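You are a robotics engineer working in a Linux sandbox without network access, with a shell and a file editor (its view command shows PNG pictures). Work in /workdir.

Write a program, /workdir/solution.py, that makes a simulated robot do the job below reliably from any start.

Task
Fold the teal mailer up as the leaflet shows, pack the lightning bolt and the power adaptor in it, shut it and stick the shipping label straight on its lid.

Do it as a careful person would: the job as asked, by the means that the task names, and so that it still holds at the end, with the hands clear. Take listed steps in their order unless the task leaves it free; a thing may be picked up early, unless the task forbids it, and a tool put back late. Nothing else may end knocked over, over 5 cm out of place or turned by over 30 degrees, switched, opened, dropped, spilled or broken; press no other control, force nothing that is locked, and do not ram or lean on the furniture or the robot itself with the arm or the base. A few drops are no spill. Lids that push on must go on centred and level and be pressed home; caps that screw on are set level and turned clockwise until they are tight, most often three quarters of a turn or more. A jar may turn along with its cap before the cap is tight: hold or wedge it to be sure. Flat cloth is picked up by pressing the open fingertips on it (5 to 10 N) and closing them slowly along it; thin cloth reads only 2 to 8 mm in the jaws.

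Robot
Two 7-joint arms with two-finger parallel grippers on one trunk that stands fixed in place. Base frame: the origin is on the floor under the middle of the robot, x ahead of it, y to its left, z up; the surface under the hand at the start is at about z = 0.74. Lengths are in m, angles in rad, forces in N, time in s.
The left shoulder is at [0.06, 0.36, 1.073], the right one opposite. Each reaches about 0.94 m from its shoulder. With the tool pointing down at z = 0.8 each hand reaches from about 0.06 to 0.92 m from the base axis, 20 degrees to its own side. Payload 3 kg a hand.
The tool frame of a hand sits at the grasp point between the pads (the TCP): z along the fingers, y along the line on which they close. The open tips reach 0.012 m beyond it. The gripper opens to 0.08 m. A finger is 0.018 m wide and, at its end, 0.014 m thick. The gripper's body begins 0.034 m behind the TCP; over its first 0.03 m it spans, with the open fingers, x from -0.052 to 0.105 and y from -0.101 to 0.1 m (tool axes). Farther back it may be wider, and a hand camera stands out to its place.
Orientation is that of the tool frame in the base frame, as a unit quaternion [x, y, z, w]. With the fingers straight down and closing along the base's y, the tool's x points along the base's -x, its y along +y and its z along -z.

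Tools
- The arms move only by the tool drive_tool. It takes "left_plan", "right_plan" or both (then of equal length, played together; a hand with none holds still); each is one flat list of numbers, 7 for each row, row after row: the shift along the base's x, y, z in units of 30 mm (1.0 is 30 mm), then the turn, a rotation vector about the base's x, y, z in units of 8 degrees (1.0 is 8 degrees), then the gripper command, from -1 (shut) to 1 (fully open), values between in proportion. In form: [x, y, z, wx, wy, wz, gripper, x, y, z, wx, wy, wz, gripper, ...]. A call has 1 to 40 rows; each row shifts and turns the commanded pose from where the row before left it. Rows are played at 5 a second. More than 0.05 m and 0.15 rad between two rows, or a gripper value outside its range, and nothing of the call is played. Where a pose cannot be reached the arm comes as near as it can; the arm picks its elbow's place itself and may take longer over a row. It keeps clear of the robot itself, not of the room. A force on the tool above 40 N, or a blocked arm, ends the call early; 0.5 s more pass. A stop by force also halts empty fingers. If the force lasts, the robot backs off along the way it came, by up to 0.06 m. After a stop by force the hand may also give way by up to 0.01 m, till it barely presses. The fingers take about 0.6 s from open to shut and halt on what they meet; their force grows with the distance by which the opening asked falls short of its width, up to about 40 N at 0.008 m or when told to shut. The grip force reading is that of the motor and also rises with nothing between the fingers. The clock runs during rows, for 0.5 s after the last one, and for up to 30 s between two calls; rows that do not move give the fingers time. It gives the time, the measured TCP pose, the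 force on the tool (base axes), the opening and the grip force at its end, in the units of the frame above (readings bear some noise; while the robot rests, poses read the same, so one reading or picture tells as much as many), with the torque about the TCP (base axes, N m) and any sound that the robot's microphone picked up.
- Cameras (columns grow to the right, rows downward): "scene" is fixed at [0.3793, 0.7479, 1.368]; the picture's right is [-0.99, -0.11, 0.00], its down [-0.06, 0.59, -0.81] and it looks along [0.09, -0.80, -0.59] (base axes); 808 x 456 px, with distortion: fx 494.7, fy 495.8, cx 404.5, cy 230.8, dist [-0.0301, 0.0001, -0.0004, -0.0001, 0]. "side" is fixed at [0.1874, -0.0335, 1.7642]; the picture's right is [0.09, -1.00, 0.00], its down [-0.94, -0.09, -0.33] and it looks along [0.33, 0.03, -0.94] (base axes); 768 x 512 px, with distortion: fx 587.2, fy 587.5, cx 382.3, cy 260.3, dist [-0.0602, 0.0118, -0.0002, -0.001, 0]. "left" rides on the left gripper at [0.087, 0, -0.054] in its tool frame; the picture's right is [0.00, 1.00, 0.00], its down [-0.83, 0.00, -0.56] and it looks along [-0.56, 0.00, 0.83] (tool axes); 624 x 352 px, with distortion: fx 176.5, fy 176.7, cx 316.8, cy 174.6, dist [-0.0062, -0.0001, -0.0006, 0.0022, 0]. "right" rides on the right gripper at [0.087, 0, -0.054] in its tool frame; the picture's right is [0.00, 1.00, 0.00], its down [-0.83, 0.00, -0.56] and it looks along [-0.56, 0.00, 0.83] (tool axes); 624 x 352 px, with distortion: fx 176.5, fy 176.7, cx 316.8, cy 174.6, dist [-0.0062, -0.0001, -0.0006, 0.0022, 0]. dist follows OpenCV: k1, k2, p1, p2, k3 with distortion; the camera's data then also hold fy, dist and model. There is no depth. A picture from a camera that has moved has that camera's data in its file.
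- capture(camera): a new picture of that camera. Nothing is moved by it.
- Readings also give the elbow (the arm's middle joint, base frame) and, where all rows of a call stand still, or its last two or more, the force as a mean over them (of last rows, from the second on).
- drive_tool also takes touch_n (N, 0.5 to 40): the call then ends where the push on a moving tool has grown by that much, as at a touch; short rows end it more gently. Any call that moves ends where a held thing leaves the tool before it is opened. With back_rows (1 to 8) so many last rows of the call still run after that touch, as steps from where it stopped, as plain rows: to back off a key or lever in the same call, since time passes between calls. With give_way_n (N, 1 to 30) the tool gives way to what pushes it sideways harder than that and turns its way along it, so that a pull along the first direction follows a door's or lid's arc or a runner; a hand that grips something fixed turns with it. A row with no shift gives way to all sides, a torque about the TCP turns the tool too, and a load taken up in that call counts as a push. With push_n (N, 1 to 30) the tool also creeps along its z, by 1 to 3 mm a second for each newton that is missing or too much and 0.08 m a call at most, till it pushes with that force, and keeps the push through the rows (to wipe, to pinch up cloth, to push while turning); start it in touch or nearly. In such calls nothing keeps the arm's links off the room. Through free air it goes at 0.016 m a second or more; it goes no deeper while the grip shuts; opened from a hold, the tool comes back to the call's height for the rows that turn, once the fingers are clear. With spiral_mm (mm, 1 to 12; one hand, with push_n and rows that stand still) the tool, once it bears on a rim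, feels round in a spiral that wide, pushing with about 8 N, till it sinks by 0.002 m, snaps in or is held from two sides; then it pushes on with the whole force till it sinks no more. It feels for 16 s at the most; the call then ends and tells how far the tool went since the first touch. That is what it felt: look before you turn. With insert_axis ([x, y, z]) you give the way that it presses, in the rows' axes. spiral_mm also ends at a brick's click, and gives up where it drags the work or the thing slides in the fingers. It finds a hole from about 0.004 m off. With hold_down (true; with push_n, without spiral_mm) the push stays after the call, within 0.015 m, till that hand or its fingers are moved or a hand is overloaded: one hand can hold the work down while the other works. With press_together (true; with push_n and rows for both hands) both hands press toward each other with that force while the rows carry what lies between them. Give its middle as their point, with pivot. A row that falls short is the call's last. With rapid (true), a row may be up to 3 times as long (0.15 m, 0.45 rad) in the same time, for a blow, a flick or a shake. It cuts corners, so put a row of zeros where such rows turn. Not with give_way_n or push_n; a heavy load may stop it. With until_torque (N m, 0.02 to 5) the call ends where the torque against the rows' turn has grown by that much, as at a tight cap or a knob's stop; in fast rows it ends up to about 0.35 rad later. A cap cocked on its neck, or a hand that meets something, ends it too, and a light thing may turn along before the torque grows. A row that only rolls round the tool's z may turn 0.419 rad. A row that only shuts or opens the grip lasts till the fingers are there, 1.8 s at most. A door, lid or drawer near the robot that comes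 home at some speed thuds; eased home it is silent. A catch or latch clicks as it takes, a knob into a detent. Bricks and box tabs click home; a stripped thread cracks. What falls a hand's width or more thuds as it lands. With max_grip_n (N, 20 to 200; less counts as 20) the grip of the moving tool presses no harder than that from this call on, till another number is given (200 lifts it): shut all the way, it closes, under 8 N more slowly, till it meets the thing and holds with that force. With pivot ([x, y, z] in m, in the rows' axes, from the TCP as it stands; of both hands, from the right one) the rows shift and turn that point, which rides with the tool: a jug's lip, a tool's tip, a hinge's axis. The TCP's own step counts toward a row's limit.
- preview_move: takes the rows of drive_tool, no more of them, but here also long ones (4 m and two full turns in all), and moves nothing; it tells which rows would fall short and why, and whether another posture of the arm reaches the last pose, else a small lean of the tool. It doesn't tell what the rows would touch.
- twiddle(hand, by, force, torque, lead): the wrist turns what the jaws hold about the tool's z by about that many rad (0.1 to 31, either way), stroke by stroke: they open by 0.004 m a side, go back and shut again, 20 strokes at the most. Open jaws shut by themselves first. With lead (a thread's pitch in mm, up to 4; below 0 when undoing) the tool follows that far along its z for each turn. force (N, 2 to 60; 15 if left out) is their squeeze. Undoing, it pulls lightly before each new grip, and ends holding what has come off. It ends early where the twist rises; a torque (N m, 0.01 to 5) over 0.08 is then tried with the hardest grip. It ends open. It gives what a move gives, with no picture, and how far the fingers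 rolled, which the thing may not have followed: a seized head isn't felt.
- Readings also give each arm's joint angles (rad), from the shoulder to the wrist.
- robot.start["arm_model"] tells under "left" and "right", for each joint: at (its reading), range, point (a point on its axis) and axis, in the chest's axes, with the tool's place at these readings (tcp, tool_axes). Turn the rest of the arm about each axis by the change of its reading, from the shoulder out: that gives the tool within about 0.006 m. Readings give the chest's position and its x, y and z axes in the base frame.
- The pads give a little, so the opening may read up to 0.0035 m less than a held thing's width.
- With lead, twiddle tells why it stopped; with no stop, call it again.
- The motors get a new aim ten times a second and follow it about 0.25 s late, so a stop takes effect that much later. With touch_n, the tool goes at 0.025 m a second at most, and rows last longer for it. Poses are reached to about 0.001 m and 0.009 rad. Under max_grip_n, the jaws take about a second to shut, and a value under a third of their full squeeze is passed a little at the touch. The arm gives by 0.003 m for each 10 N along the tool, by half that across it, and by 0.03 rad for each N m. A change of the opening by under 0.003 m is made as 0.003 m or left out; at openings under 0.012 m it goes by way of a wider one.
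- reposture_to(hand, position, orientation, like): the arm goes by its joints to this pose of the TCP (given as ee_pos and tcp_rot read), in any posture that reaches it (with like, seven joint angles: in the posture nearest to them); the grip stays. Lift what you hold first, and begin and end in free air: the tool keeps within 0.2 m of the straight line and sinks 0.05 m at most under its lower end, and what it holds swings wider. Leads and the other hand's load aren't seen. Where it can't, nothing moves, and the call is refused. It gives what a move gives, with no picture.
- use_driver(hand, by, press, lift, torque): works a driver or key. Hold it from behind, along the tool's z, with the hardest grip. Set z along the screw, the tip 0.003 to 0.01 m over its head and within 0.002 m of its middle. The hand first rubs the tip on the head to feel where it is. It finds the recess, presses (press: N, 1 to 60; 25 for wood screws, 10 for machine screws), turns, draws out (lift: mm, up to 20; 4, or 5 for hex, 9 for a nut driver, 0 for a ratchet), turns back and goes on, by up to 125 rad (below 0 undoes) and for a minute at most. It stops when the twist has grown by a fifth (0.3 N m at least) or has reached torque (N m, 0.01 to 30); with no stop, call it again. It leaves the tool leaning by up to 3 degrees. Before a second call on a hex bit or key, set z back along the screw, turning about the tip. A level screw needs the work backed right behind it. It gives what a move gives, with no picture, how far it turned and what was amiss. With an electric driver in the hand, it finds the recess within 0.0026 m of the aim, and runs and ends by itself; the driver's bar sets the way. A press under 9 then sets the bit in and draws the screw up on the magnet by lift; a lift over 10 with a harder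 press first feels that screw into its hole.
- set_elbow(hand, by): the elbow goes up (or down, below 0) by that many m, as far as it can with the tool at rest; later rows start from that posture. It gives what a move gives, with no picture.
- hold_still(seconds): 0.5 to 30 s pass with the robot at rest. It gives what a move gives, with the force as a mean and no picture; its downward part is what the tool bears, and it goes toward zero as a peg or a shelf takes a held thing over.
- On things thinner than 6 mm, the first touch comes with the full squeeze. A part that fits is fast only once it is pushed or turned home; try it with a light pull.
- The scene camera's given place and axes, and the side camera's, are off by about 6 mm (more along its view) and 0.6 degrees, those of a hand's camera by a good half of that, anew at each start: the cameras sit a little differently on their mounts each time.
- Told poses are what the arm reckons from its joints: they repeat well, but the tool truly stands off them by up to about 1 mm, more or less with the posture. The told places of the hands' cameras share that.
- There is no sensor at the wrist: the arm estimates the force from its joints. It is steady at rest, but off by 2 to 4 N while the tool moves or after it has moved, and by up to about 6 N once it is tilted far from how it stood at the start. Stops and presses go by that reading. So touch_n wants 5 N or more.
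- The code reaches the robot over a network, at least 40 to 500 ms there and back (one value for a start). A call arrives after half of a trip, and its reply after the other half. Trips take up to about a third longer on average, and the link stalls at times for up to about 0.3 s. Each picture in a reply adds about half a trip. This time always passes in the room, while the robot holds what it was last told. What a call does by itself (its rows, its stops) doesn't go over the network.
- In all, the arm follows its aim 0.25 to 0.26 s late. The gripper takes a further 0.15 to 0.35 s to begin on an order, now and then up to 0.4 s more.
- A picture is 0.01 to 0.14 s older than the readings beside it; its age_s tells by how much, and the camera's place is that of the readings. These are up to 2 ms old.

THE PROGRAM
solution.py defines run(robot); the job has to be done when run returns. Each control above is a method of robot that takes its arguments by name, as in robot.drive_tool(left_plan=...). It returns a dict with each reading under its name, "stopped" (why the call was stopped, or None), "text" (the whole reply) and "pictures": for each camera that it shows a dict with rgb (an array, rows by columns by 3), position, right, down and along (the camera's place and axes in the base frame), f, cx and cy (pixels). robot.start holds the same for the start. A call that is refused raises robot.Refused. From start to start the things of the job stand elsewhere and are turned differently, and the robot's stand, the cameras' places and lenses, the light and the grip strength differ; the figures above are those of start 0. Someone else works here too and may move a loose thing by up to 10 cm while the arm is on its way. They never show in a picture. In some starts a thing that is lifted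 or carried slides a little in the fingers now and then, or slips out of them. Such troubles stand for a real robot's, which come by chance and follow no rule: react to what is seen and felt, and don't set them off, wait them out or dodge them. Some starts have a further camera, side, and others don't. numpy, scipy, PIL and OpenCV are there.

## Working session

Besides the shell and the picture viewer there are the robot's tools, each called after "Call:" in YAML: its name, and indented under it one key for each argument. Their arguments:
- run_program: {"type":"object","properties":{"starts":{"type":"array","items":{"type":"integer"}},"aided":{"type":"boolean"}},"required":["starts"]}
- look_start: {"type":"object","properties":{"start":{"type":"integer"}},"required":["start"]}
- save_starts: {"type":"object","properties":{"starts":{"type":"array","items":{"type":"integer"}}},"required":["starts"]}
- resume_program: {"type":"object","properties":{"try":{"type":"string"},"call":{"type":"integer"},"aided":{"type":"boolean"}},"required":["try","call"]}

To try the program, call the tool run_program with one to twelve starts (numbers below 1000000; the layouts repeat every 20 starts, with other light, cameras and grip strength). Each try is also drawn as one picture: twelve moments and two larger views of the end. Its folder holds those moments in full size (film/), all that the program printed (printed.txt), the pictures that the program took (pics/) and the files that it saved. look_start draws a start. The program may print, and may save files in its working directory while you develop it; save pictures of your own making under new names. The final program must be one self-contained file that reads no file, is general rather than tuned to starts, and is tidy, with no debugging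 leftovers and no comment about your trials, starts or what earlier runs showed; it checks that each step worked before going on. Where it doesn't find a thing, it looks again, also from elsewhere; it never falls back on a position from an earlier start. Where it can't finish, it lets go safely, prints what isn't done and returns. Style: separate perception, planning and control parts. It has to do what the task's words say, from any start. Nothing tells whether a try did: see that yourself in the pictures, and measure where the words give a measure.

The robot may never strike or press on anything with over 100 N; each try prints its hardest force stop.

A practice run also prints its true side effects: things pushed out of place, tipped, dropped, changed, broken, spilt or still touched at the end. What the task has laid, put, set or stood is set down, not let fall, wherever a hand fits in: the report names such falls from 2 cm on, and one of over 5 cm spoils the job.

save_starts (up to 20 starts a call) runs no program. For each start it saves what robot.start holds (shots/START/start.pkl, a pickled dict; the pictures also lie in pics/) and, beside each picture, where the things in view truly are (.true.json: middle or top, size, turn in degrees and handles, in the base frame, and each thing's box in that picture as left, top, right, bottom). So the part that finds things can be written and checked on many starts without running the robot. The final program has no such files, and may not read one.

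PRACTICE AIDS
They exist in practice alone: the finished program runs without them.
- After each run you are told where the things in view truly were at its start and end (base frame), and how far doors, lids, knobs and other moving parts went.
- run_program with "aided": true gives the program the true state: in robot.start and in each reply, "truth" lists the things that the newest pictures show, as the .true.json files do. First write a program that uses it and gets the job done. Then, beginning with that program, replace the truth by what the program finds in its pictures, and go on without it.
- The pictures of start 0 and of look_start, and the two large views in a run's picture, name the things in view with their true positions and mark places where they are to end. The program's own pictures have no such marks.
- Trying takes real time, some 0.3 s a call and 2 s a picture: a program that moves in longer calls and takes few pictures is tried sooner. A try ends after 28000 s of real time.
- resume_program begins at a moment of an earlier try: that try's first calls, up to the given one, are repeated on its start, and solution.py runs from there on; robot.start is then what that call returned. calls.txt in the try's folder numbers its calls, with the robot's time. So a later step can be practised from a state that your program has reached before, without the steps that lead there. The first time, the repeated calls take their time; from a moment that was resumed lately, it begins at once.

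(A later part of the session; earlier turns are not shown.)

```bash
        fit = best_fit(SHAPES[MAILER], [self.mailer], ON_TABLE, self.eyes.views())
        dbg(self, 'confirm', est=(MAILER, fit))
        if np.linalg.norm(self.box.local(place_of(fit).origin)) > 12:
            self.mailer = fit
            raise Trouble("the mailer has moved")

    # ---- making room

    def sheet_site(self):
        return room_for_front(self.box, self.places[LABEL], self.edge)

    def in_the_way(self):
        zones = busy_zones(self.sites, self.sheet_site())
        return [item for item in ITEMS if gap(footprint(item, self.places[item.name]), zones) < 6]

    def clear_site(self):
        """Moves those of the goods aside that lie where the hands will need room."""
        for item in self.in_the_way():
            views, zones = self.overview(), busy_zones(self.sites, self.sheet_site()) + [(self.box, SHEET)]
            self.locate(item, views)
            own = [(self.places[item.name], [(-item.size[0] / 2 - 15, item.size[0] / 2 + 15, -item.size[1] / 2 - 15, item.size[1] / 2 + 15)])]
            for goal in waiting_places(item, zones, self.sites.home):
                points = footprint(item, goal, 30)
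                if all(gap(point[None], own) == 0 for point in points[~bare(points, views)]):
                    break
            else:
                raise Trouble(f"there is no room for the {item.name}")
            dbg(self, f'{item.name} to {goal.origin} {goal.yaw}')
            goal = handy(item, goal)
            self.pick(item, goal)
            self.put(item, goal, item.grip_z + 0.5)
            self.places[item.name] = goal

    def slide_sheet(self):
        """Slides the flat sheet away from the feeder, under two open fingers."""
        arms, frame, shift = self.arms, self.box, self.sheet_site().origin - self.box.origin
        hand = HAND[self.near_side()]
        start = Pose(frame.origin + (TIP + CARD + 1) * UP, attitude(-90 * SIDE[hand]), 80.0)
        arms.go(hand, shifted(start, 110 * UP))
        self.confirm()
        arms.go(hand, shifted(start, 5 * UP), 2.0, start)
        arms.press(hand, 8)
        arms.go(hand, shifted(arms.told[hand], shift), step=8, push_n=8)
        arms.let_up(hand)
        self.mailer.update(zip("xyz", frame.origin + shift))

    # ---- the front and back walls

    def near_side(self):
        """The side whose hand reaches the middle of the mailer best."""
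        return 1 if self.box.origin[1] < 130 else -1

    def front_side(self):
        """The side on which the front wall lies."""
        return 1 if cos(self.box.yaw) > -0.05 else -1

    def raise_front(self):
        """One hand holds the sheet down. The other pushes against its front edge and drags that up."""
        arms, frame = self.arms, self.box.mirrored(self.front_side())
        lifter, holder = HAND[frame.side], HAND[-frame.side]

        def tip():
            return frame.local(arms.measured(lifter).pos) + attitude(-90) @ NAIL

        def felt(hand):
            return (arms.force(hand) @ frame.axes)[1]

        def bite(edge):
            y, z, pull = edge + 2.5, floor - 0.2, 4.0
            paths = {lifter: [15.0, edge_push(frame, edge - 5, 12), edge_push(frame, edge - 5, 4),
                              1.0, edge_push(frame, edge - 5, z), 0.8, edge_push(frame, y, z)],
                     holder: [3.0, sheet_hold(frame, floor + CARD + 1), 1.0, sheet_hold(frame, floor - 6, pull)]}
            for _ in range(6):
                if arms.move(paths, step=0.8):
                    return False, max(edge, tip()[1])
                dbg(self, 'in', lifter, holder)
                if -felt(lifter) > 10.5:
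                    break
                y += np.clip((12.5 + felt(lifter)) / 2, 0.8, 3.0)
                pull += np.clip((7 - felt(holder)) / 3, 0, 2)
                paths = {lifter: [edge_push(frame, y, z)], holder: [sheet_hold(frame, floor - 6, pull)]}
            edge = tip()[1] + 1.0
            arc = [edge_push(frame, y + WALL * (1 - cos(angle)), z + WALL * sin(angle)) for angle in range(4, 49, 4)]
            return not arms.move({lifter: arc}) and -felt(lifter) > 4.5, edge

        edge, floor = -HALF_DEPTH - WALL, 0.0
        ways = {holder: [sheet_hold(frame, 220, -60), sheet_hold(frame, 120, -30)],
                lifter: [edge_push(frame, -125, 220), edge_push(frame, -100, 120)]}
        arms.ready({holder: [self.watching(holder), *ways[holder], sheet_hold(frame, 0)],
                    lifter: [self.watching(lifter), *ways[lifter], edge_push(frame, edge - 5, 0), behind_front(frame, edge, 110)]},
                   self.attempt // 2)
        arms.go_both(ways)
        self.confirm()
        if self.crease("front") < 12:
            arms.go_both({holder: [sheet_hold(frame, 20, -30)], lifter: [edge_push(frame, -90, 7)]})
            if not arms.touch(lifter, -9 * UP):
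                raise Trouble("the sheet is not under the hand")
            floor = tip()[2] - CARD
            arms.go(lifter, edge_push(frame, -90, 12), edge_push(frame, edge - 5, 12))
            arms.go(holder, sheet_hold(frame, 8))
            for _ in range(6):
                lifted, edge = bite(edge)
                dbg(self, 'top', lifter, holder)
                arms.go(lifter, edge_push(frame, edge - 5, tip()[2] + 2), step=15)
                if lifted:
                    break
            else:
                raise Trouble("the front edge does not come up")
        else:
            arms.go_both({holder: [sheet_hold(frame, 8), 2.0, sheet_hold(frame, -3)], lifter: [edge_push(frame, edge - 10, 60)]})
        arms.go(lifter, edge_push(frame, edge - 5, 7), *[behind_front(frame, edge, angle) for angle in range(20, 111, 5)], step=15)
        arms.wait(3)
        dbg(self, 'over', lifter, holder)
        arms.go(lifter, *[behind_front(frame, edge, angle) for angle in range(100, 54, -10)])
        arms.go_both({lifter: [shifted(arms.told[lifter], frame.axes @ (0, -20, 90)), edge_push(frame, -125, 220)],
                      holder: [sheet_hold(frame, 10), sheet_hold(frame, 140), sheet_hold(frame, 230, -60)]})

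    def plan_carry(self):
        """The hand, grasp and first posture with the most ease to carry the sheet to its site."""
        options, wall = [], self.crease("front")
        for side, hand in HAND.items():
            frame = self.box.mirrored(side)
            hanging = Place((450, 20, TABLE + CARRY), -90, side, SLOPE)
            for cost, grasp in ((0, (60, 0)), (0.04, (60, 180)), (0.08, (-30, 0)), (0.12, (-30, 180))):
                path = [shifted(wall_pinch(frame, grasp, wall, 40, 130), 160 * UP), *carry_path(frame, grasp, wall, hanging)]
                joints, ease = self.arms.reach[hand].follow(path[::-1], ELBOW_WIDE - np.radians([0] * 6 + [grasp[1]]))
                options.append((min(ease, 0.12) - cost - 0.03 * (side != self.front_side()), frame, grasp, hanging, path, joints))
        return sorted(options, key=lambda option: -option[0])[self.attempt // 2][1:]

    def begin_back(self):
        """Carries the sheet to its site, and bends its back crease while it hangs in the air."""
        arms, wall = self.arms, self.crease("front")
        frame, grasp, hanging, path, joints = self.plan_carry()
        carrier, bender = HAND[frame.side], HAND[-frame.side]
        dbg(self, f'carry {carrier} {grasp} {joints}')
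        arms.bring({bender: (aside(-frame.side, hanging.origin), ELBOW_UP)})
        arms.bring({carrier: (path[0], joints)})
        arms.go(carrier, wall_pinch(frame, grasp, wall, 40, 130))
        self.confirm()
        arms.go(carrier, wall_pinch(frame, grasp, wall, 40))
        arms.pinch(carrier, "the front wall")
        try:
            arms.go(carrier, 8.0, path[2], 20.0, *path[3:], turn=4)
            dbg(self, 'carried', carrier)
            self.bend_back(hanging.mirrored(-frame.side))
        finally:
            self.lay_down(self.sites.laying.mirrored(frame.side), grasp)

    def bend_back(self, frame):
        arms, hand = self.arms, HAND[frame.side]
        arms.go(hand, shifted(wing_pinch(frame, 0, 80, 130), 100 * UP))
        guess = {**self.mailer, **state_of(frame), "front": HANGING, "back": 0.0}
        fit = best_fit(SHAPES[MAILER], [guess], {**ON_TABLE, "z": 20.0, "pitch": 6.0, "roll": 6.0, "back": 5.0}, self.eyes.views(hand))
        dbg(self, f'hanging {place_of(fit).origin - frame.origin} {np.array([fit[k] for k in ("yaw", "pitch", "roll", "back")])} {fit["support"]:.2f}', hand, est=(MAILER, fit))
        arms.go(hand, shifted(wing_pinch(frame, 0, 80, 70), 30 * UP), wing_pinch(frame, 0, 80, 45), 15.0, wing_pinch(frame, 0, 80))
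        arms.pinch(hand, "the lid's wing")
        arms.go(hand, *[wing_pinch(frame, angle, 0) for angle in range(5, 126, 5)])
        arms.wait(3)
        dbg(self, '125', 'left', 'right')
        arms.go(hand, *[wing_pinch(frame, angle, 0) for angle in range(120, 64, -5)])

    def lay_down(self, site, grasp):
        """Lays the hanging sheet on the table, once the other hand is out of the way."""
        arms, carrier, bender = self.arms, HAND[site.side], HAND[-site.side]
        arms.grip(bender, 50)
        clear = backed(arms.told[bender], 60)
        arms.move({bender: [clear, shifted(backed(clear, 60), 40 * UP), aside(-site.side, site.origin)]})
        if arms.measured(carrier).width > 1.5:
            low = shifted(wall_pinch(site, grasp, 55, 0), (max(0, 450 - site.origin[0]), 0, 30))
            arms.move({carrier: [20.0, shifted(low, 140 * UP), low, 8.0, shifted(wall_pinch(site, grasp, 55, 0), 25 * UP),
                                 shifted(wall_pinch(site, grasp, 68, 0), UP)]})
            self.mailer.update(state_of(site))
        arms.grip(carrier, 30)
        arms.go(carrier, backed(arms.told[carrier], 80))
        dbg(self, 'laid', carrier, bender)

    def overfold_walls(self):
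        """Bends the back and front walls far inward and dwells there, so that they spring back to about upright."""
        arms, frame, other = self.arms, self.box, self.box.mirrored(-1)
        pusher, holder = "right", "left"
        clear = HALF_DEPTH + 229 * cos(min(self.crease("back"), 80)) + 65

        def push(way):
            arms.go(pusher, *[wall_push(frame, way, angle) for angle in range(90, 141, 5)],
                    2.0, wall_push(frame, way, 145), wall_push(frame, way, 148.5), step=12)
            arms.wait(3)
            dbg(self, 'over', 'left', 'right')
            arms.go(pusher, *[wall_push(frame, way, angle) for angle in range(140, 89, -10)])

        arms.go_both({holder: [flap_hold(other, 150)], pusher: [rear(frame, 190, clear, 260, 0)]})
        self.confirm()
        arms.go(holder, flap_hold(other, 8), 2.0, flap_hold(other, CARD + 1))
        arms.hold_down(holder)
        arms.go(pusher, rear(frame, 50, clear, 150, 0), rear(frame, 40, clear - 15, 80, 5), rear(frame, 30, 170, 55, 18),
                12.0, rear(frame, 30, 110, 50, 28), rear(frame, 30, 80, 50, 30))
        push(1)
        arms.go(pusher, rear(frame, 30, 115, 55, 25), rear(frame, 30, 165, 110, 0), rear(frame, 60, 160, 270, 0),
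                frame.pose((120, 0, 270), 0), frame.pose((60, -110, 230), -90), frame.pose((30, -110, 120), -90),
                frame.pose((30, -110, 46), -90))
        push(-1)
        arms.go(pusher, frame.pose((30, -110, 46), -90), frame.pose((30, -120, 140), -90), frame.pose((150, -80, 260), -45))
        arms.let_up(holder)

    # ---- the sides

    def take_front_wall(self, frame):
        arms, holder, there = self.arms, HAND[-frame.side], wall_hold(frame, 36)
        arms.go(holder, shifted(backed(there, 90), frame.axes @ (-60, 0, 60)), shifted(backed(there, 90), frame.axes @ (0, -10, 0)))
        self.confirm()
        arms.go(holder, 20.0, backed(there, 35), there)
        arms.pinch(holder, "the front wall")
        dbg(self, 'holding', holder)

    def drag(self, site, side):
        """Draws the box to a site by its front wall, which the hand opposite `side` holds."""
        frame, goal = self.box.mirrored(side), site.mirrored(side)
        self.arms.go_both({HAND[side]: [watch(side, site.origin, 230)], HAND[-side]: [wall_hold(frame, 0)]})
        self.arms.go(HAND[-side], wall_hold(goal, 0), step=12, turn=3)
        self.mailer.update(state_of(site))
        return goal

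    def leave_front_wall(self, frame):
        arms, holder = self.arms, HAND[-frame.side]
        arms.grip(holder, 30)
        there = arms.told[holder]
        arms.go(holder, backed(there, 45), shifted(there, frame.axes @ (-60, -20, 90)), shifted(there, frame.axes @ (-150, 10, 170)))

    def fold_ears(self, frame, fixed):
        """Turns one side's ears in. The walls are `fixed` once the other side is rolled."""
        arms, hand = self.arms, HAND[frame.side]
        out = frame.axes @ (1, 0, 0)

        def front(angle):
            return ear_push(frame, -1, angle, 0, (0, 0), 88 if fixed else HELD)

        def back(angle):
            return back_ear_push(frame, angle, fixed)

        arms.go(hand, shifted(front(-18), 90 * UP + 40 * out), shifted(front(-18), 50 * UP), front(-18),
                15.0, *map(front, range(-10, 147, 12)))
        arms.wait(3)
        dbg(self, 'dwell', hand)
        start = shifted(back(0), frame.axes @ (3, 14, 0))
        arms.go(hand, *map(front, range(130, 69, -20)), frame.pose((175, -60, 110), 0, width=80),
                shifted(start, 50 * out + 50 * UP), shifted(start, 25 * out), start, 15.0, *map(back, range(0, 151, 10)))
        arms.wait(3)
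        dbg(self, 'dwell', hand)
        arms.go(hand, *map(back, range(135, 74, -15)), shifted(back(75), 40 * UP + 10 * out))
        if fixed:
            arms.go(hand, frame.pose((220, -20, 130), -90))
            return
        arms.go(hand, back_ear_pinch(frame, 68, 40, 45), back_ear_pinch(frame, 68, 40))
        arms.pinch(hand, "the back ear")
        arms.go(hand, *[back_ear_pinch(frame, wall, 0) for wall in range(72, 97, 3)])
        arms.grip(hand, 30)
        arms.go(hand, back_ear_pinch(frame, 86, 30), back_ear_pinch(frame, 86, 30, 50),
                shifted(back_ear_pinch(frame, 80, 0, 70), 120 * out))

    def check_ears(self, frame):
        hand = HAND[frame.side]
        self.arms.go(hand, ramp(frame, 270, 140, 0, 35))
        ears = [f"{hand} front ear", f"{hand} back ear"]
        guess = {**self.mailer, "front": HELD, **dict.fromkeys(ears, 85.0)}
        fit = best_fit(SHAPES[MAILER], [guess], {"x": 3.0, "y": 3.0, "back": 6.0, **dict.fromkeys(ears, 40.0)}, self.eyes.views(hand))
        dbg(self, 'ears', hand, est=(MAILER, fit))
        if min(fit[ear] for ear in ears) < 45:
            raise Trouble("an ear has not stayed in")

    def roll_side(self, frame, fixed):
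        """Tips the box to get under a side flap, rolls that over the ears and presses its tabs home."""
        arms, worker, holder = self.arms, HAND[frame.side], HAND[-frame.side]
        tipping = [wall_hold(frame, 0, roll, 95 if fixed else 141) for roll in np.linspace(0, 20 if fixed else 17, 7)]
        arms.go(worker, ramp(frame, 270, 140, 0, 35))
        arms.go(holder, *tipping)
        arms.go(worker, ramp(frame, 240, 60, 0, 35), ramp(frame, 190, 48, 0, 35), step=20)
        arms.go(holder, *tipping[::-1])
        raising = (175, 70, 0, 33), (160, 91, -30, 30), (139, 103, -70, 25), (119, 106, -90, 25), (97, 99, -90, 30)
        arms.go(worker, *[ramp(frame, *key) for key in raising], step=10)
        dbg(self, 'raised', worker)
        rolling = ((161, 62, 30, 60), (161, 62, 30, 60), (142, 48, 35, 60), (133, 38, 35, 60), (112, 48, 26, 48),
                   (94, 50, 16, 46), (94, 32, 12, 40), (94, 27, 8, 26), (95, 27, 4, 17))
        ready = astride(frame, 97, 24.5, 0, 15)
        arms.go(worker, *[astride(frame, *key) for key in rolling], ready, ready, step=5, loose=True)
        dbg(self, 'rolled', worker)
        arms.clicks = 0
        for width in (8.4, 8.0, 8.8, 7.6, 8.4, 9.2) * 2:
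            arms.press(worker, 22, 18, width)
            dbg(self, width, worker)
            arms.press(worker, 22, 8, 15)
            dbg(self, 'open', worker)
            if arms.clicks:
                break
            arms.let_up(worker, 11)
            arms.go(worker, ready, step=2, loose=True)
        arms.press(worker, 27, 8, 22)
        arms.let_up(worker, 20)
        if arms.clicks:
            self.locked.add(frame.side)
        arms.go(worker, astride(frame, 105, 110, 0, 30), astride(frame, 200, 180, 0, 30))

    def make_side(self, side, site, then):
        self.take_front_wall(self.box.mirrored(side))
        frame, fixed = self.drag(site, side), -side in self.locked
        if self.crease(HAND[side] + " outer") < 20:
            self.fold_ears(frame, fixed)
            self.check_ears(frame)
        self.roll_side(frame, fixed)
        self.leave_front_wall(self.drag(then, side))

    # ---- packing

    def pick(self, item, goal):
        """Picks an item up with the left hand, in a posture that also suits the goal."""
        arms, hand, shape = self.arms, "left", SHAPES[item.name]
        place = handy(item, self.places[item.name])
        arms.ready({hand: [watch(-1, self.sites.home.origin), item_grasp(item, place, 160, 70), item_grasp(item, place, 6, 70),
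                           item_grasp(item, goal, 130, 0), item_grasp(item, goal, 6, 0)]}, self.attempt // 2)
        arms.go(hand, item_grasp(item, place, 160, 70))
        for height in (110, 40, 40, 40):
            arms.go(hand, item_grasp(item, place, height, 70))
            views = self.eyes.views(hand)
            fit = best_fit(shape, [state_of(place)], ON_TABLE, views)
            dbg(self, f'hover {height}', est=(item.name, fit))
            if fit["support"] < SEEN:
                raise Trouble(f"the {item.name} is not where it was")
            shift = np.linalg.norm(place_of(fit).origin - place.origin)
            self.places[item.name] = place = handy(item, place_of(fit))
            if height == 40 and shift < 6:
                break
        arms.go(hand, item_grasp(item, place, 40, 70), 15.0, item_grasp(item, place, item.grip_z, 70))
        width = arms.grip(hand, 0)
        dbg(self, 'gripped', hand)
        if abs(width - item.width) > 6:
            raise Trouble(f"the {item.name} is not between the jaws")
        arms.go(hand, 20.0, item_grasp(item, place, 40, 0), 45.0, item_grasp(item, place, 130, 0))

    def held_offset(self, item, place):
        """How far the held item has slid from `place`, where it would be had it stayed put in the jaws."""
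        guess = state_of(place)
        fit = best_fit(SHAPES[item.name], [guess], {"x": 8.0, "y": 8.0, "z": 4.0, "yaw": 3.0}, self.eyes.views("left"))
        dbg(self, f'held {place_of(fit).origin - place.origin}', est=(item.name, fit))
        if abs(self.arms.measured("left").width - item.width) > 8:
            raise Trouble(f"the {item.name} has slipped out")
        return place_of(fit).origin - place.origin if fit["support"] > 0.4 else np.zeros(3)

    def put(self, item, goal, height):
        """Lowers the held item from above until the fingertips are at a height or it stands, and lets go."""
        arms, hand = self.arms, "left"
        arms.go(hand, item_grasp(item, goal, 130, 0), 20.0, item_grasp(item, goal, height + 20, 0))
        arms.move({hand: [item_grasp(item, goal, height, 0)]}, step=4, touch_n=7)
        dbg(self, 'low', hand)
        arms.grip(hand, item.width + 8)
        arms.go(hand, 20.0, item_grasp(item, goal, 80, item.width + 8), item_grasp(item, goal, 110, item.width + 8))

    def spot(self, item):
        return Place(self.box.point((*item.spot, 0)), self.box.yaw + item.turn)

    def pack(self, item):
        arms, hand, goal = self.arms, "left", self.spot(item)
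        self.locate(item)
        if gap(self.places[item.name].origin[None], [(self.box, INSIDE)]) == 0:
            self.packed.add(item)
            return
        self.stand_back()
        self.pick(item, goal)
        before, beside = self.box.axes @ (0, -50, 0), self.box.axes @ (-230, -70, 0)
        arms.go(hand, shifted(item_grasp(item, goal, 130, 0), beside), shifted(item_grasp(item, goal, 130, 0), before),
                20.0, shifted(item_grasp(item, goal, 90, 0), before / 2), item_grasp(item, goal, 85, 0))
        slid = self.held_offset(item, Place(goal.origin + (85 - item.grip_z) * UP, goal.yaw))
        self.mailer = best_fit(SHAPES[MAILER], [self.mailer], ON_TABLE, self.eyes.views("right")) if False else self.mailer
        goal = Place(goal.origin - (*slid[:2], 0), goal.yaw)
        arms.go(hand, item_grasp(item, goal, 80, 0), 10.0, item_grasp(item, goal, 40, 0))
        arms.move({hand: [item_grasp(item, goal, 24.5, 0)]}, step=4, touch_n=7)
        dbg(self, 'low', hand)
        arms.grip(hand, item.width + 7)
        arms.go(hand, item_grasp(item, goal, 80, item.width + 7), shifted(item_grasp(item, goal, 110, 70), before / 2))
        fit = best_fit(SHAPES[item.name], [{**state_of(self.spot(item)), "z": TABLE + CARD}], ON_TABLE, self.eyes.views(hand))
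        dbg(self, 'packed', hand, est=(item.name, fit))
        if fit["support"] > 0.3 and gap(place_of(fit).origin[None], [(self.box, INSIDE)]) == 0:
            self.packed.add(item)
        arms.go(hand, shifted(item_grasp(item, goal, 130, 70), before), shifted(item_grasp(item, goal, 130, 70), beside))

    # ---- shutting

    def hold_rim(self, frame):
        """Sets the hand opposite the frame's side just over the front wall's top edge."""
        holder = HAND[-frame.side]
        self.arms.go(holder, shifted(rim_press(frame, 100, 170), frame.axes @ (0, -20, 0)), rim_press(frame, 40))
        self.confirm()
        self.arms.go(holder, rim_press(frame, 4), step=10)

    def leave_rim(self, frame):
        holder = HAND[-frame.side]
        self.arms.let_up(holder, 11)
        self.arms.go(holder, rim_press(frame, 40), rim_press(frame, 70, 170))

    def crease_tuck(self):
        arms, frame, hand, holder = self.arms, self.box.mirrored(-1), "left", "right"
        first = self.crease("tuck")
        self.stand_back(left=ELBOW_UP)
        self.hold_rim(frame)
        arms.go(hand, shifted(tuck_pinch(frame, first, 60, 130), 40 * UP), tuck_pinch(frame, first, 60, 40), 15.0, tuck_pinch(frame, first, 60))
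        arms.pinch(hand, "the tuck flap")
        arms.hold_down(holder, 22)
        arms.go(hand, *[tuck_pinch(frame, tuck, 0) for tuck in np.linspace(first, 125, 27)[1:]])
        arms.wait(3)
        dbg(self, 'tuck', hand, holder)
        arms.go(hand, *[tuck_pinch(frame, tuck, 0) for tuck in range(120, 69, -5)])
        arms.grip(hand, 30)
        arms.go(hand, 10.0, tuck_pinch(frame, 70, 30, 40), 45.0, shifted(tuck_pinch(frame, 20, 30, 150), 40 * UP))
        self.leave_rim(frame)

    def crease_wing(self, side):
        arms, frame, hand, holder = self.arms, self.box.mirrored(side), HAND[side], HAND[-side]
        first = max(0.0, self.crease(hand + " wing"))
        around = wing_grasp(frame, first, -first, 60, back_off=28.5)
        self.hold_rim(frame)
        arms.go(hand, shifted(around, frame.axes @ (110, 0, 60)), 20.0, around)
        arms.pinch(hand, "the lid's wing")
        arms.hold_down(holder, 22)
        arms.go(hand, *[wing_grasp(frame, angle, -angle, 0) for angle in np.linspace(first, 60, 13)[1:]])
        arms.wait(3)
        keys = (60, -58, 10), (64, -52, 20), (70, -44, 32), (78, -36, 42), (86, -28, 46), (98, -20, 46)
        arms.go(hand, *[wing_grasp(frame, *key) for key in keys], turn=4, loose=True)
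        arms.wait(3)
        dbg(self, 'wing', hand, holder)
        away = wing_grasp(frame, 45, 0, 70)
        arms.go(hand, 10.0, wing_grasp(frame, 80, -10, 50), away, 45.0, shifted(away, frame.axes @ (130, 0, 60)), loose=True)
        self.leave_rim(frame)

    def overfold_wings(self):
        """Folds both wings flat against the lid at once, so that they spring back to about square."""
        frames = {hand: self.box.mirrored(side) for side, hand in HAND.items()}

        def both(path, **options):
            self.arms.go_both({hand: path(frame) for hand, frame in frames.items()}, **options)

        self.stand_back()
        both(lambda f: [shifted(wing_cage(f, 200, 28, 10), 40 * UP), wing_cage(f, 160, 28, 10)])
        self.confirm()
        both(lambda f: [wing_cage(f, 130, 28, 10), 6.0, wing_cage(f, 76, 28, 10)])
        both(lambda f: [wing_cage(f, *key) for key in ((64, 26), (58, 16), (57, 11), (57, 11))], step=2, loose=True)
        self.arms.wait(3)
        dbg(self, 'flat', 'left', 'right')
        both(lambda f: [2.0, wing_cage(f, 60, 31), wing_cage(f, 76, 31, 4), 6.0, wing_cage(f, 110, 31, 10),
                        45.0, shifted(wing_cage(f, 200, 31, 10), 60 * UP)], loose=True)

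    def shut_lid(self):
        arms, box = self.arms, self.box.mirrored(self.near_side())
        hand = HAND[box.side]
        self.stand_back()
        arms.go(HAND[-box.side], watch(-box.side, box.origin, 305))
        ready = corner_grasp(box, 0, 10)
        arms.go(hand, shifted(ready, box.axes @ (190, 20, 90)), shifted(ready, box.axes @ (0, 20, 50)))
        self.confirm()
        arms.go(hand, 15.0, ready, corner_grasp(box, 0))
        arms.go(hand, *[corner_grasp(box, stage) for stage in np.arange(0.25, 8.1, 0.25)], loose=True)
        dbg(self, 'tucked', hand)
        keys = (163, -6, 68), (169, -2, 68), (175, 3, 80), (182, 6, 80)
        arms.go(hand, *[lid_push(box, *key) for key in keys], step=2, turn=2, loose=True)
        dbg(self, 'down', hand)
        arms.go(hand, shifted(lid_push(box, *keys[-1]), 25 * UP), box.pose((0, -35, TOP_Z + 25), 0), 4.0, box.pose((0, -35, TOP_Z + 4), 0))
        arms.press(hand, 10, 10)
        dbg(self, 'pressed', hand)
        arms.let_up(hand, 30)

    # ---- labelling

    def see_label(self, guess, spreads, *hands):
        fit = best_fit(SHAPES[LABEL], [state_of(guess)], spreads, self.eyes.views(*hands))
        dbg(self, f'label {guess.local(place_of(fit).origin)} {np.array([fit[k] for k in ("yaw", "pitch", "roll")])}', est=(LABEL, fit))
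        return place_of(fit) if fit["support"] > SEEN else None

    def label_spot(self):
        return Place(self.box.point((23, 0, TOP_Z + MID)), self.box.yaw)

    def take_label(self, spot):
        """Peels the label off its feeder with the right hand, and returns the heading that it is held with."""
        arms, hand, options = self.arms, "right", []
        for cost, heading in ((0, 0), (0.05, 180)):
            path = sum(label_path(self.places[LABEL], spot, heading), [])
            options += [(rating - cost, heading, path[0], joints) for rating, joints in arms.reach[hand].postures(path, 60)]
        _, heading, first, joints = sorted(options, key=lambda option: -option[0])[self.attempt // 2]
        dbg(self, f'label heading {heading} {_:.2f} {joints}')
        arms.bring({"left": (watch(-1, self.box.origin, 230), ELBOW_OUT), hand: (first, joints)})
        for number in (1, 2):
            arms.go(hand, label_path(self.places[LABEL], spot, heading)[0][number])
            seen = self.see_label(self.places[LABEL], ON_TABLE, hand)
            if seen is None:
                self.places[LABEL] = place_of(self.find(LABEL, {"z": TABLE + FEEDER_HEIGHT}))
                raise Trouble("the label is not where it was")
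            self.places[LABEL] = seen
        approach, peeling = label_path(self.places[LABEL], spot, heading)[:2]
        arms.go(hand, *approach[2:], step=12)
        dbg(self, 'at label', hand)
        arms.grip(hand, 0)
        arms.go(hand, *peeling, step=5.0, loose=True)
        return heading

    def stick_label(self):
        arms, hand, helper = self.arms, "right", "left"
        spot = Place(self.label_spot().point((0, -3, 0)), self.box.yaw)
        heading = self.take_label(spot)
        over, laying, leaving = label_path(self.places[LABEL], spot, heading)[2:]
        arms.go(hand, over[0], loose=True)
        held = Place(over[0].pos + (TIP + 26) * over[0].rot[:, 2], spot.yaw, pitch=-40)
        if self.see_label(held, {"x": 8.0, "y": 8.0, "z": 8.0, "yaw": 6.0, "pitch": 8.0, "roll": 3.0}, helper) is None:
            raise Trouble("the label is not between the jaws")
        arms.go(hand, over[1], step=10, loose=True)
        arms.go(hand, *laying, step=2, loose=True)
        dbg(self, 'laid', hand)
        arms.go(helper, label_dab(spot, -100, 60, 160), label_dab(spot, 0, 45, 60), 10.0, label_dab(spot, 0, 38, 4))
        arms.hold_down(helper, 10)
        dbg(self, 'pinned', hand, helper)
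        arms.go(hand, *leaving[:-1], 30.0, leaving[-1], step=2, loose=True)
        arms.let_up(helper, 12)
        arms.go(helper, label_dab(spot, 0, 45, 60), label_dab(spot, -100, 60, 160))
        arms.go(hand, shifted(leaving[-1], spot.axes @ (220, 60, 100)))
        self.labelled = True

    def smooth_label(self):
        """Presses the label on all over."""
        arms, hand, spot = self.arms, HAND[self.near_side()], self.label_spot()
        spot = (self.see_label(spot, ON_TABLE) or spot).mirrored(SIDE[hand])
        arms.go_both({HAND[-spot.side]: [watch(-spot.side, spot.origin, 305)], hand: [spot.pose((0, 34, 60), 0)]})
        for y in (32, 11, -11, -32):
            for x in (-16, 16):
                arms.go(hand, spot.pose((x, y, 8), 0), 3.0, spot.pose((x, y, 1), 0))
                arms.press(hand, 8, 6)
                dbg(self, 'dab', hand)
                arms.let_up(hand, 12)
        self.smoothed = True

    # ---- the whole

    def steps(self):
        def reached(**least):
            return lambda: all(self.crease(name.replace("_", " ")) >= angle for name, angle in least.items())

        def side(number, *sites):
            name = HAND[number]
            return Step(f"rolling the {name} side", lambda: self.make_side(number, *(getattr(self.sites, site) for site in sites)),
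                        {**rolled(name), "front": 88.0, "back": 88.0},
                        lambda: number in self.locked and self.crease(name + " outer") > 75)

        def packing(item):
            return Step(f"packing the {item.name}", lambda: self.pack(item), {}, lambda: item in self.packed)

        def wing(number):
            name = HAND[number] + " wing"
            return Step(f"creasing the {name}", lambda: self.crease_wing(number), {name: 54.0}, lambda: self.crease(name) > 40)

        return [
            Step("finding the things", self.survey, None, lambda: self.sites),
            Step("making room", self.clear_site, {}, lambda: not self.in_the_way()),
            Step("sliding the sheet clear", self.slide_sheet, {}, lambda: np.linalg.norm(self.sheet_site().origin - self.box.origin) < 15),
            Step("raising the front wall", self.raise_front, {"front": 60.0}, reached(front=45)),
            Step("raising the back wall", self.begin_back, {"back": 57.0, "front": 60.0}, reached(back=45)),
            Step("standing the walls up", self.overfold_walls, {"front": 82.0, "back": 79.0}, reached(front=75, back=73)),
            side(-1, "left", "left"), side(1, "right", "home"), packing(BOLT), packing(ADAPTOR),
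            Step("creasing the tuck flap", self.crease_tuck, {"tuck": 67.0}, reached(tuck=55)),
            wing(-1), wing(1),
            Step("squaring the wings", self.overfold_wings, {"left wing": 92.0, "right wing": 92.0}, reached(left_wing=80, right_wing=80)),
            Step("shutting the lid", self.shut_lid, {"lid": 90.0, "tuck": 89.0}, reached(lid=78)),
            Step("laying the label on", self.stick_label, {}, lambda: self.labelled),
            Step("pressing the label on", self.smooth_label, {}, lambda: getattr(self, "smoothed", False)),
        ]

    def perform(self, step):
        """Tries a step until it is seen to be done, and tells whether it is."""
        for self.attempt in range(ATTEMPTS):
            if step.done():
                return True
            dbg(self, f'==== {step.name} {self.attempt}')
            try:
                step.act()
            except self.troubles as trouble:
                print(f"Trouble in {step.name}: {trouble}")
                dbg(self, f'TROUBLE {trouble}', 'left', 'right')
                self.arms.withdraw()
            if step.expect is not None:
                self.look(step.expect)
        return step.done()
E
cat > tools/dry.py <<'E'
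import sys,pickle,numpy as np
sys.path.insert(0,'/workdir/tools')
from lay import layout
from scipy.spatial.distance import cdist
exec(open('/workdir/tools/chk.py').read())
for f in('see','plan','ctl','job'): exec(open(f'/workdir/src/{f}.py').read())
np.set_printoptions(precision=1,suppress=True,linewidth=200)
EDGE=[300,300,250,350,350,400,350,300,300,300,200,400,400,200,250,400,300,250,400,350]
REC=[]; PH=['']; NOTES=[]
def dbg(j,name,*a,**k): NOTES.append(str(name))
def axes_of(Rh,q):
    pos,rot,P,J=Rh.forward(q); return pos,rot,P,J[3:].T
def spheres(Rh,q,hand,width=0):
    pos,rot,P,A=axes_of(Rh,q); S=[]; N=[]
    w=P[4]; fore=A[4]*np.sign(A[4]@(P[3]-w)); j6=A[5]*(-1 if hand=='left' else 1)
    def add(n,c,r): S.append([*c,r]); N.append(n)
    for t in(-55,0,55): add('elbow',P[3]+t*A[3],60)
    for t in(.2,.4,.6,.8,1): add('upper',P[0]+(P[2]-P[0])*t,62)
    for d,o,r in((370,0,58),(320,0,58),(270,0,58),(220,15,58),(170,50,48),(120,75,42),(60,85,42),(0,85,46)): add('fore',w+fore*d+j6*o,r)
    z=rot[:,2]; f=P[6]; top=f-107*z
    for t in(-15,25): add('l6',w+j6*t,48)
    add('l6',(w+top)/2,48)
    for d in(-10,25,60,90): add('l7',top+d*z,45)
    for y in(-80,-40,0,40,80):
        add('palm',pos+rot@(0,y,-55),22); add('palm',pos+rot@(0,y*.95,-80),30)
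    for c,r in(((92,0,-65),24),((55,0,-76),14),((-38,0,-62),20)): add('cam',pos+rot@c,r)
    for s in(-1,1):
        add('fing',pos+rot@(0,s*(width/2+7),3),10); add('fing',pos+rot@(0,s*(width/2+12),-20),14)
    return np.array(S),N
def apart(R,ql,qr,wl=0,wr=0):
    a,na=spheres(R['left'],ql,'left',wl); b,nb=spheres(R['right'],qr,'right',wr)
    D=cdist(a[:,:3],b[:,:3])-a[:,3:]-b[:,3]; i,j=np.unravel_index(D.argmin(),D.shape); return D[i,j],na[i]+'-'+nb[j]
class Rob:
    start=pickle.load(open('/workdir/shots/16/start.pkl','rb'))
    class Refused(Exception): pass
    def reposture_to(s,hand,position,like,orientation):
        a=s.arms; a.told[hand]=Pose(np.array(position)*1000,Rotation.from_quat(orientation).as_matrix(),a.told[hand].width); a.q[hand]=np.array(like); NOTES.append('fly'+hand[0])
RR={h:Reach(Rob.start,h) for h in SIDE}
class Arms(Arms):
    def __init__(s,r):
        super().__init__(r); s.q={h:np.array(r.start[h+'_joint angles']) for h in SIDE}; s.push=0; r.arms=s; s.w={}
    def move(s,paths,step=45.0,turn=7.5,loose=False,**o):
        T={h:stepped(h,[s.told[h],*p],step,turn) for h,p in paths.items()}; n=max(map(len,T.values()))
        line=sys._getframe(1)
        while line.f_code.co_name in('go','go_both','grip','pinch','press','hold_down','let_up','touch','both','bring','ready'): line=line.f_back
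        for i in range(1,n):
            ease={}
            for h,t in T.items():
                if i<len(t): s.q[h],ease[h]=RR[h].solve(t[i],s.q[h]); s.told[h]=t[i]
            REC.append((PH[0],f'{line.f_code.co_name[:9]}:{line.f_lineno}',dict(s.q),dict(s.told),ease))
        s.clicks+=1
    def touch(s,h,by): s.move({h:[shifted(s.told[h],by*.45)]}); return True
    def measured(s,h): return opened(s.told[h],max(s.told[h].width,38 if 'pack' in PH[0] or 'room' in PH[0] else 3)) if hasattr(s,'told') else super().measured(h)
    def pinch(s,h,*a,**k): s.grip(h,0)
    def hold_down(s,h,f=0): pass
    def force(s,h): return s.push+np.array([0,0,20.])
    def wait(s,t): pass
    def joints(s,h): return s.q[h]
class Eyes:
    def __init__(s,r): s.mounts={}
    def views(s,*h): return [0]
    def calibrate(s,m,v): return m
CUR={}
def best_fit(shape,g,sp,v): return {**dict.fromkeys(sp,0.),**g[0],'support':1}
def discover(shape,state,v):
    n=[k for k in SHAPES if SHAPES[k] is shape][0]; j=CUR['job']
    if n in j.places: return {**state_of(j.places[n]),'support':1}
    x,y,a=CUR['L'][n]; return {**state,'x':x,'y':y,'yaw':a,'support':1}
def toward_feeder(l,v): return l
def table_edge(v): return EDGE[CUR['i']]+4
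def bare(P,v):
    i=CUR['i']; j=CUR['job']; e=EDGE[i]; end={10:490,17:600,0:550}.get(i,560 if i in(1,7,8,9) else 480)
    ok=(P[:,0]>e)&(P[:,1]<end)&(P[:,0]<e+np.where(P[:,1]>230,640,480))&(np.hypot(P[:,0]-e-575,P[:,1]-end+115)>75)
    for it in ITEMS:
        l=j.places[it.name].local(P); ok&=(abs(l[:,0])>it.size[0]/2)|(abs(l[:,1])>it.size[1]/2)
    return ok
def make(i):
    j=Job(Rob()); CUR.update(job=j,i=i,L=layout(i)); REC.clear(); NOTES.clear(); return j
def play(j,upto=99,skip=()):
    for k,st in enumerate(j.steps()[:upto]):
        PH[0]=st.name
        if k in skip: j.mailer.update(st.expect or {}); continue
        if k==3: j.arms.push=-11*j.box.axes[:,1]
        if not st.done():
            try: st.act()
            except Trouble as t: print('  TROUBLE',st.name,t)
            if st.expect is not None: j.look(st.expect)
def report(only=True):
    by={}; F=grid(CUR['job'].places[LABEL],FEEDER,10); F=cKDTree(np.vstack([F,F-30*UP]))
    for k,(ph,at,q,told,ease) in enumerate(REC):
        m=by.setdefault(ph,{})
        def low(k,v,extra=''):
            if k not in m or v<m[k][0]: m[k]=(v,at+extra)
        g,n=apart(RR,q['left'],q['right'],told['left'].width,told['right'].width)
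        if n!='cam-cam' or g<15: low('arms',g,' '+n)
        for h in ease:
            Rh=RR[h]; room=np.minimum(q[h]-Rh.low,Rh.high-q[h]); low(h[0]+'ease',ease[h],f' J{room.argmin()+1}:{room.min():.2f}')
            low(h[0]+'fold',3.04-q[h][3])
            S,N=spheres(Rh,q[h],h,told[h].width); kk=[i for i,n in enumerate(N) if n in('elbow','fore','l6') and S[i,0]>150]
            if kk: low(h[0]+'low',(S[kk,2]-S[kk,3]).min()-TABLE)
            if not at.startswith('take_labe'): low(h[0]+'feeder',(F.query(S[:,:3])[0]-S[:,3]).min())
    lim={'arms':30,'ease':.09,'fold':.12,'low':90,'feeder':8}
    for ph,m in by.items():
        bad=[f'{k}={v:.{0 if abs(v)>3 else 2}f}@{at}' for k,(v,at) in m.items() if v<lim[k if k=='arms' else k[1:]]]
        if bad or not only: print(f'  {ph}:',*bad)
E
sed -i 's/^BOX_TALL = .*/&\nINSIDE = [(-75, 75, -48, 48)]/' src/plan.py
cat > /tmp/d.py <<'E'
exec(open('/workdir/tools/dry.py').read())
for i in map(int,sys.argv[1:]):
    t=time.time(); j=make(i); play(j); print(i,f'{time.time()-t:.0f}s',*[n.replace('array','') for n in NOTES if n.startswith(('edge','carry','label h')) or ' to [' in n],'flies',sum(n.startswith('fly') for n in NOTES),'rows',len(REC)); report()
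E
python3 /tmp/d.py 19 17
```

```text
19 6s edge 354 sites [([475.,  10.]), ([475.,  10.]), ([475.,  60.]), ([475.,  10.])] power adaptor to [680. 300. 740.] -45.0 carry right (60, 0) [-0.9  1.5  1.7  1.8 -1.1  1.3 -2.4] label heading 0 0.20 [ 1.4 -1.1 -1.4  2.6 -2.   0.8 -0.3] flies 8 rows 2107
  raising the front wall: rfeeder=7@bite:173
  rolling the left side: llow=88@fold_ears:343
  rolling the right side: rlow=86@fold_ears:343
  laying the label on: rfold=0.09@stick_lab:617 arms=-0.05@stick_lab:611 cam-palm
17 6s edge 254 sites [([469., 100.]), ([475., 100.]), ([475., 260.]), ([475.,  10.])] lightning bolt to [680. 360. 740.] -90.0 power adaptor to [760. 320. 740.] -90.0 carry right (60, 0) [-1.1  1.3  1.9  2.7 -1.6  1.2 -0.6] label heading 0 0.11 [-1.9  1.5  1.8  2.9 -1.9  0.9 -0.8] flies 8 rows 2191
  making room: lease=0.02@pick:434 J4:0.01 lfold=0.01@pick:434
  rolling the right side: rease=-0.01@fold_ears:343 J7:0.00 rlow=83@fold_ears:343
  laying the label on: rfold=0.05@stick_lab:617 rlow=90@take_labe:593 arms=-0.06@stick_lab:611 cam-palm
```

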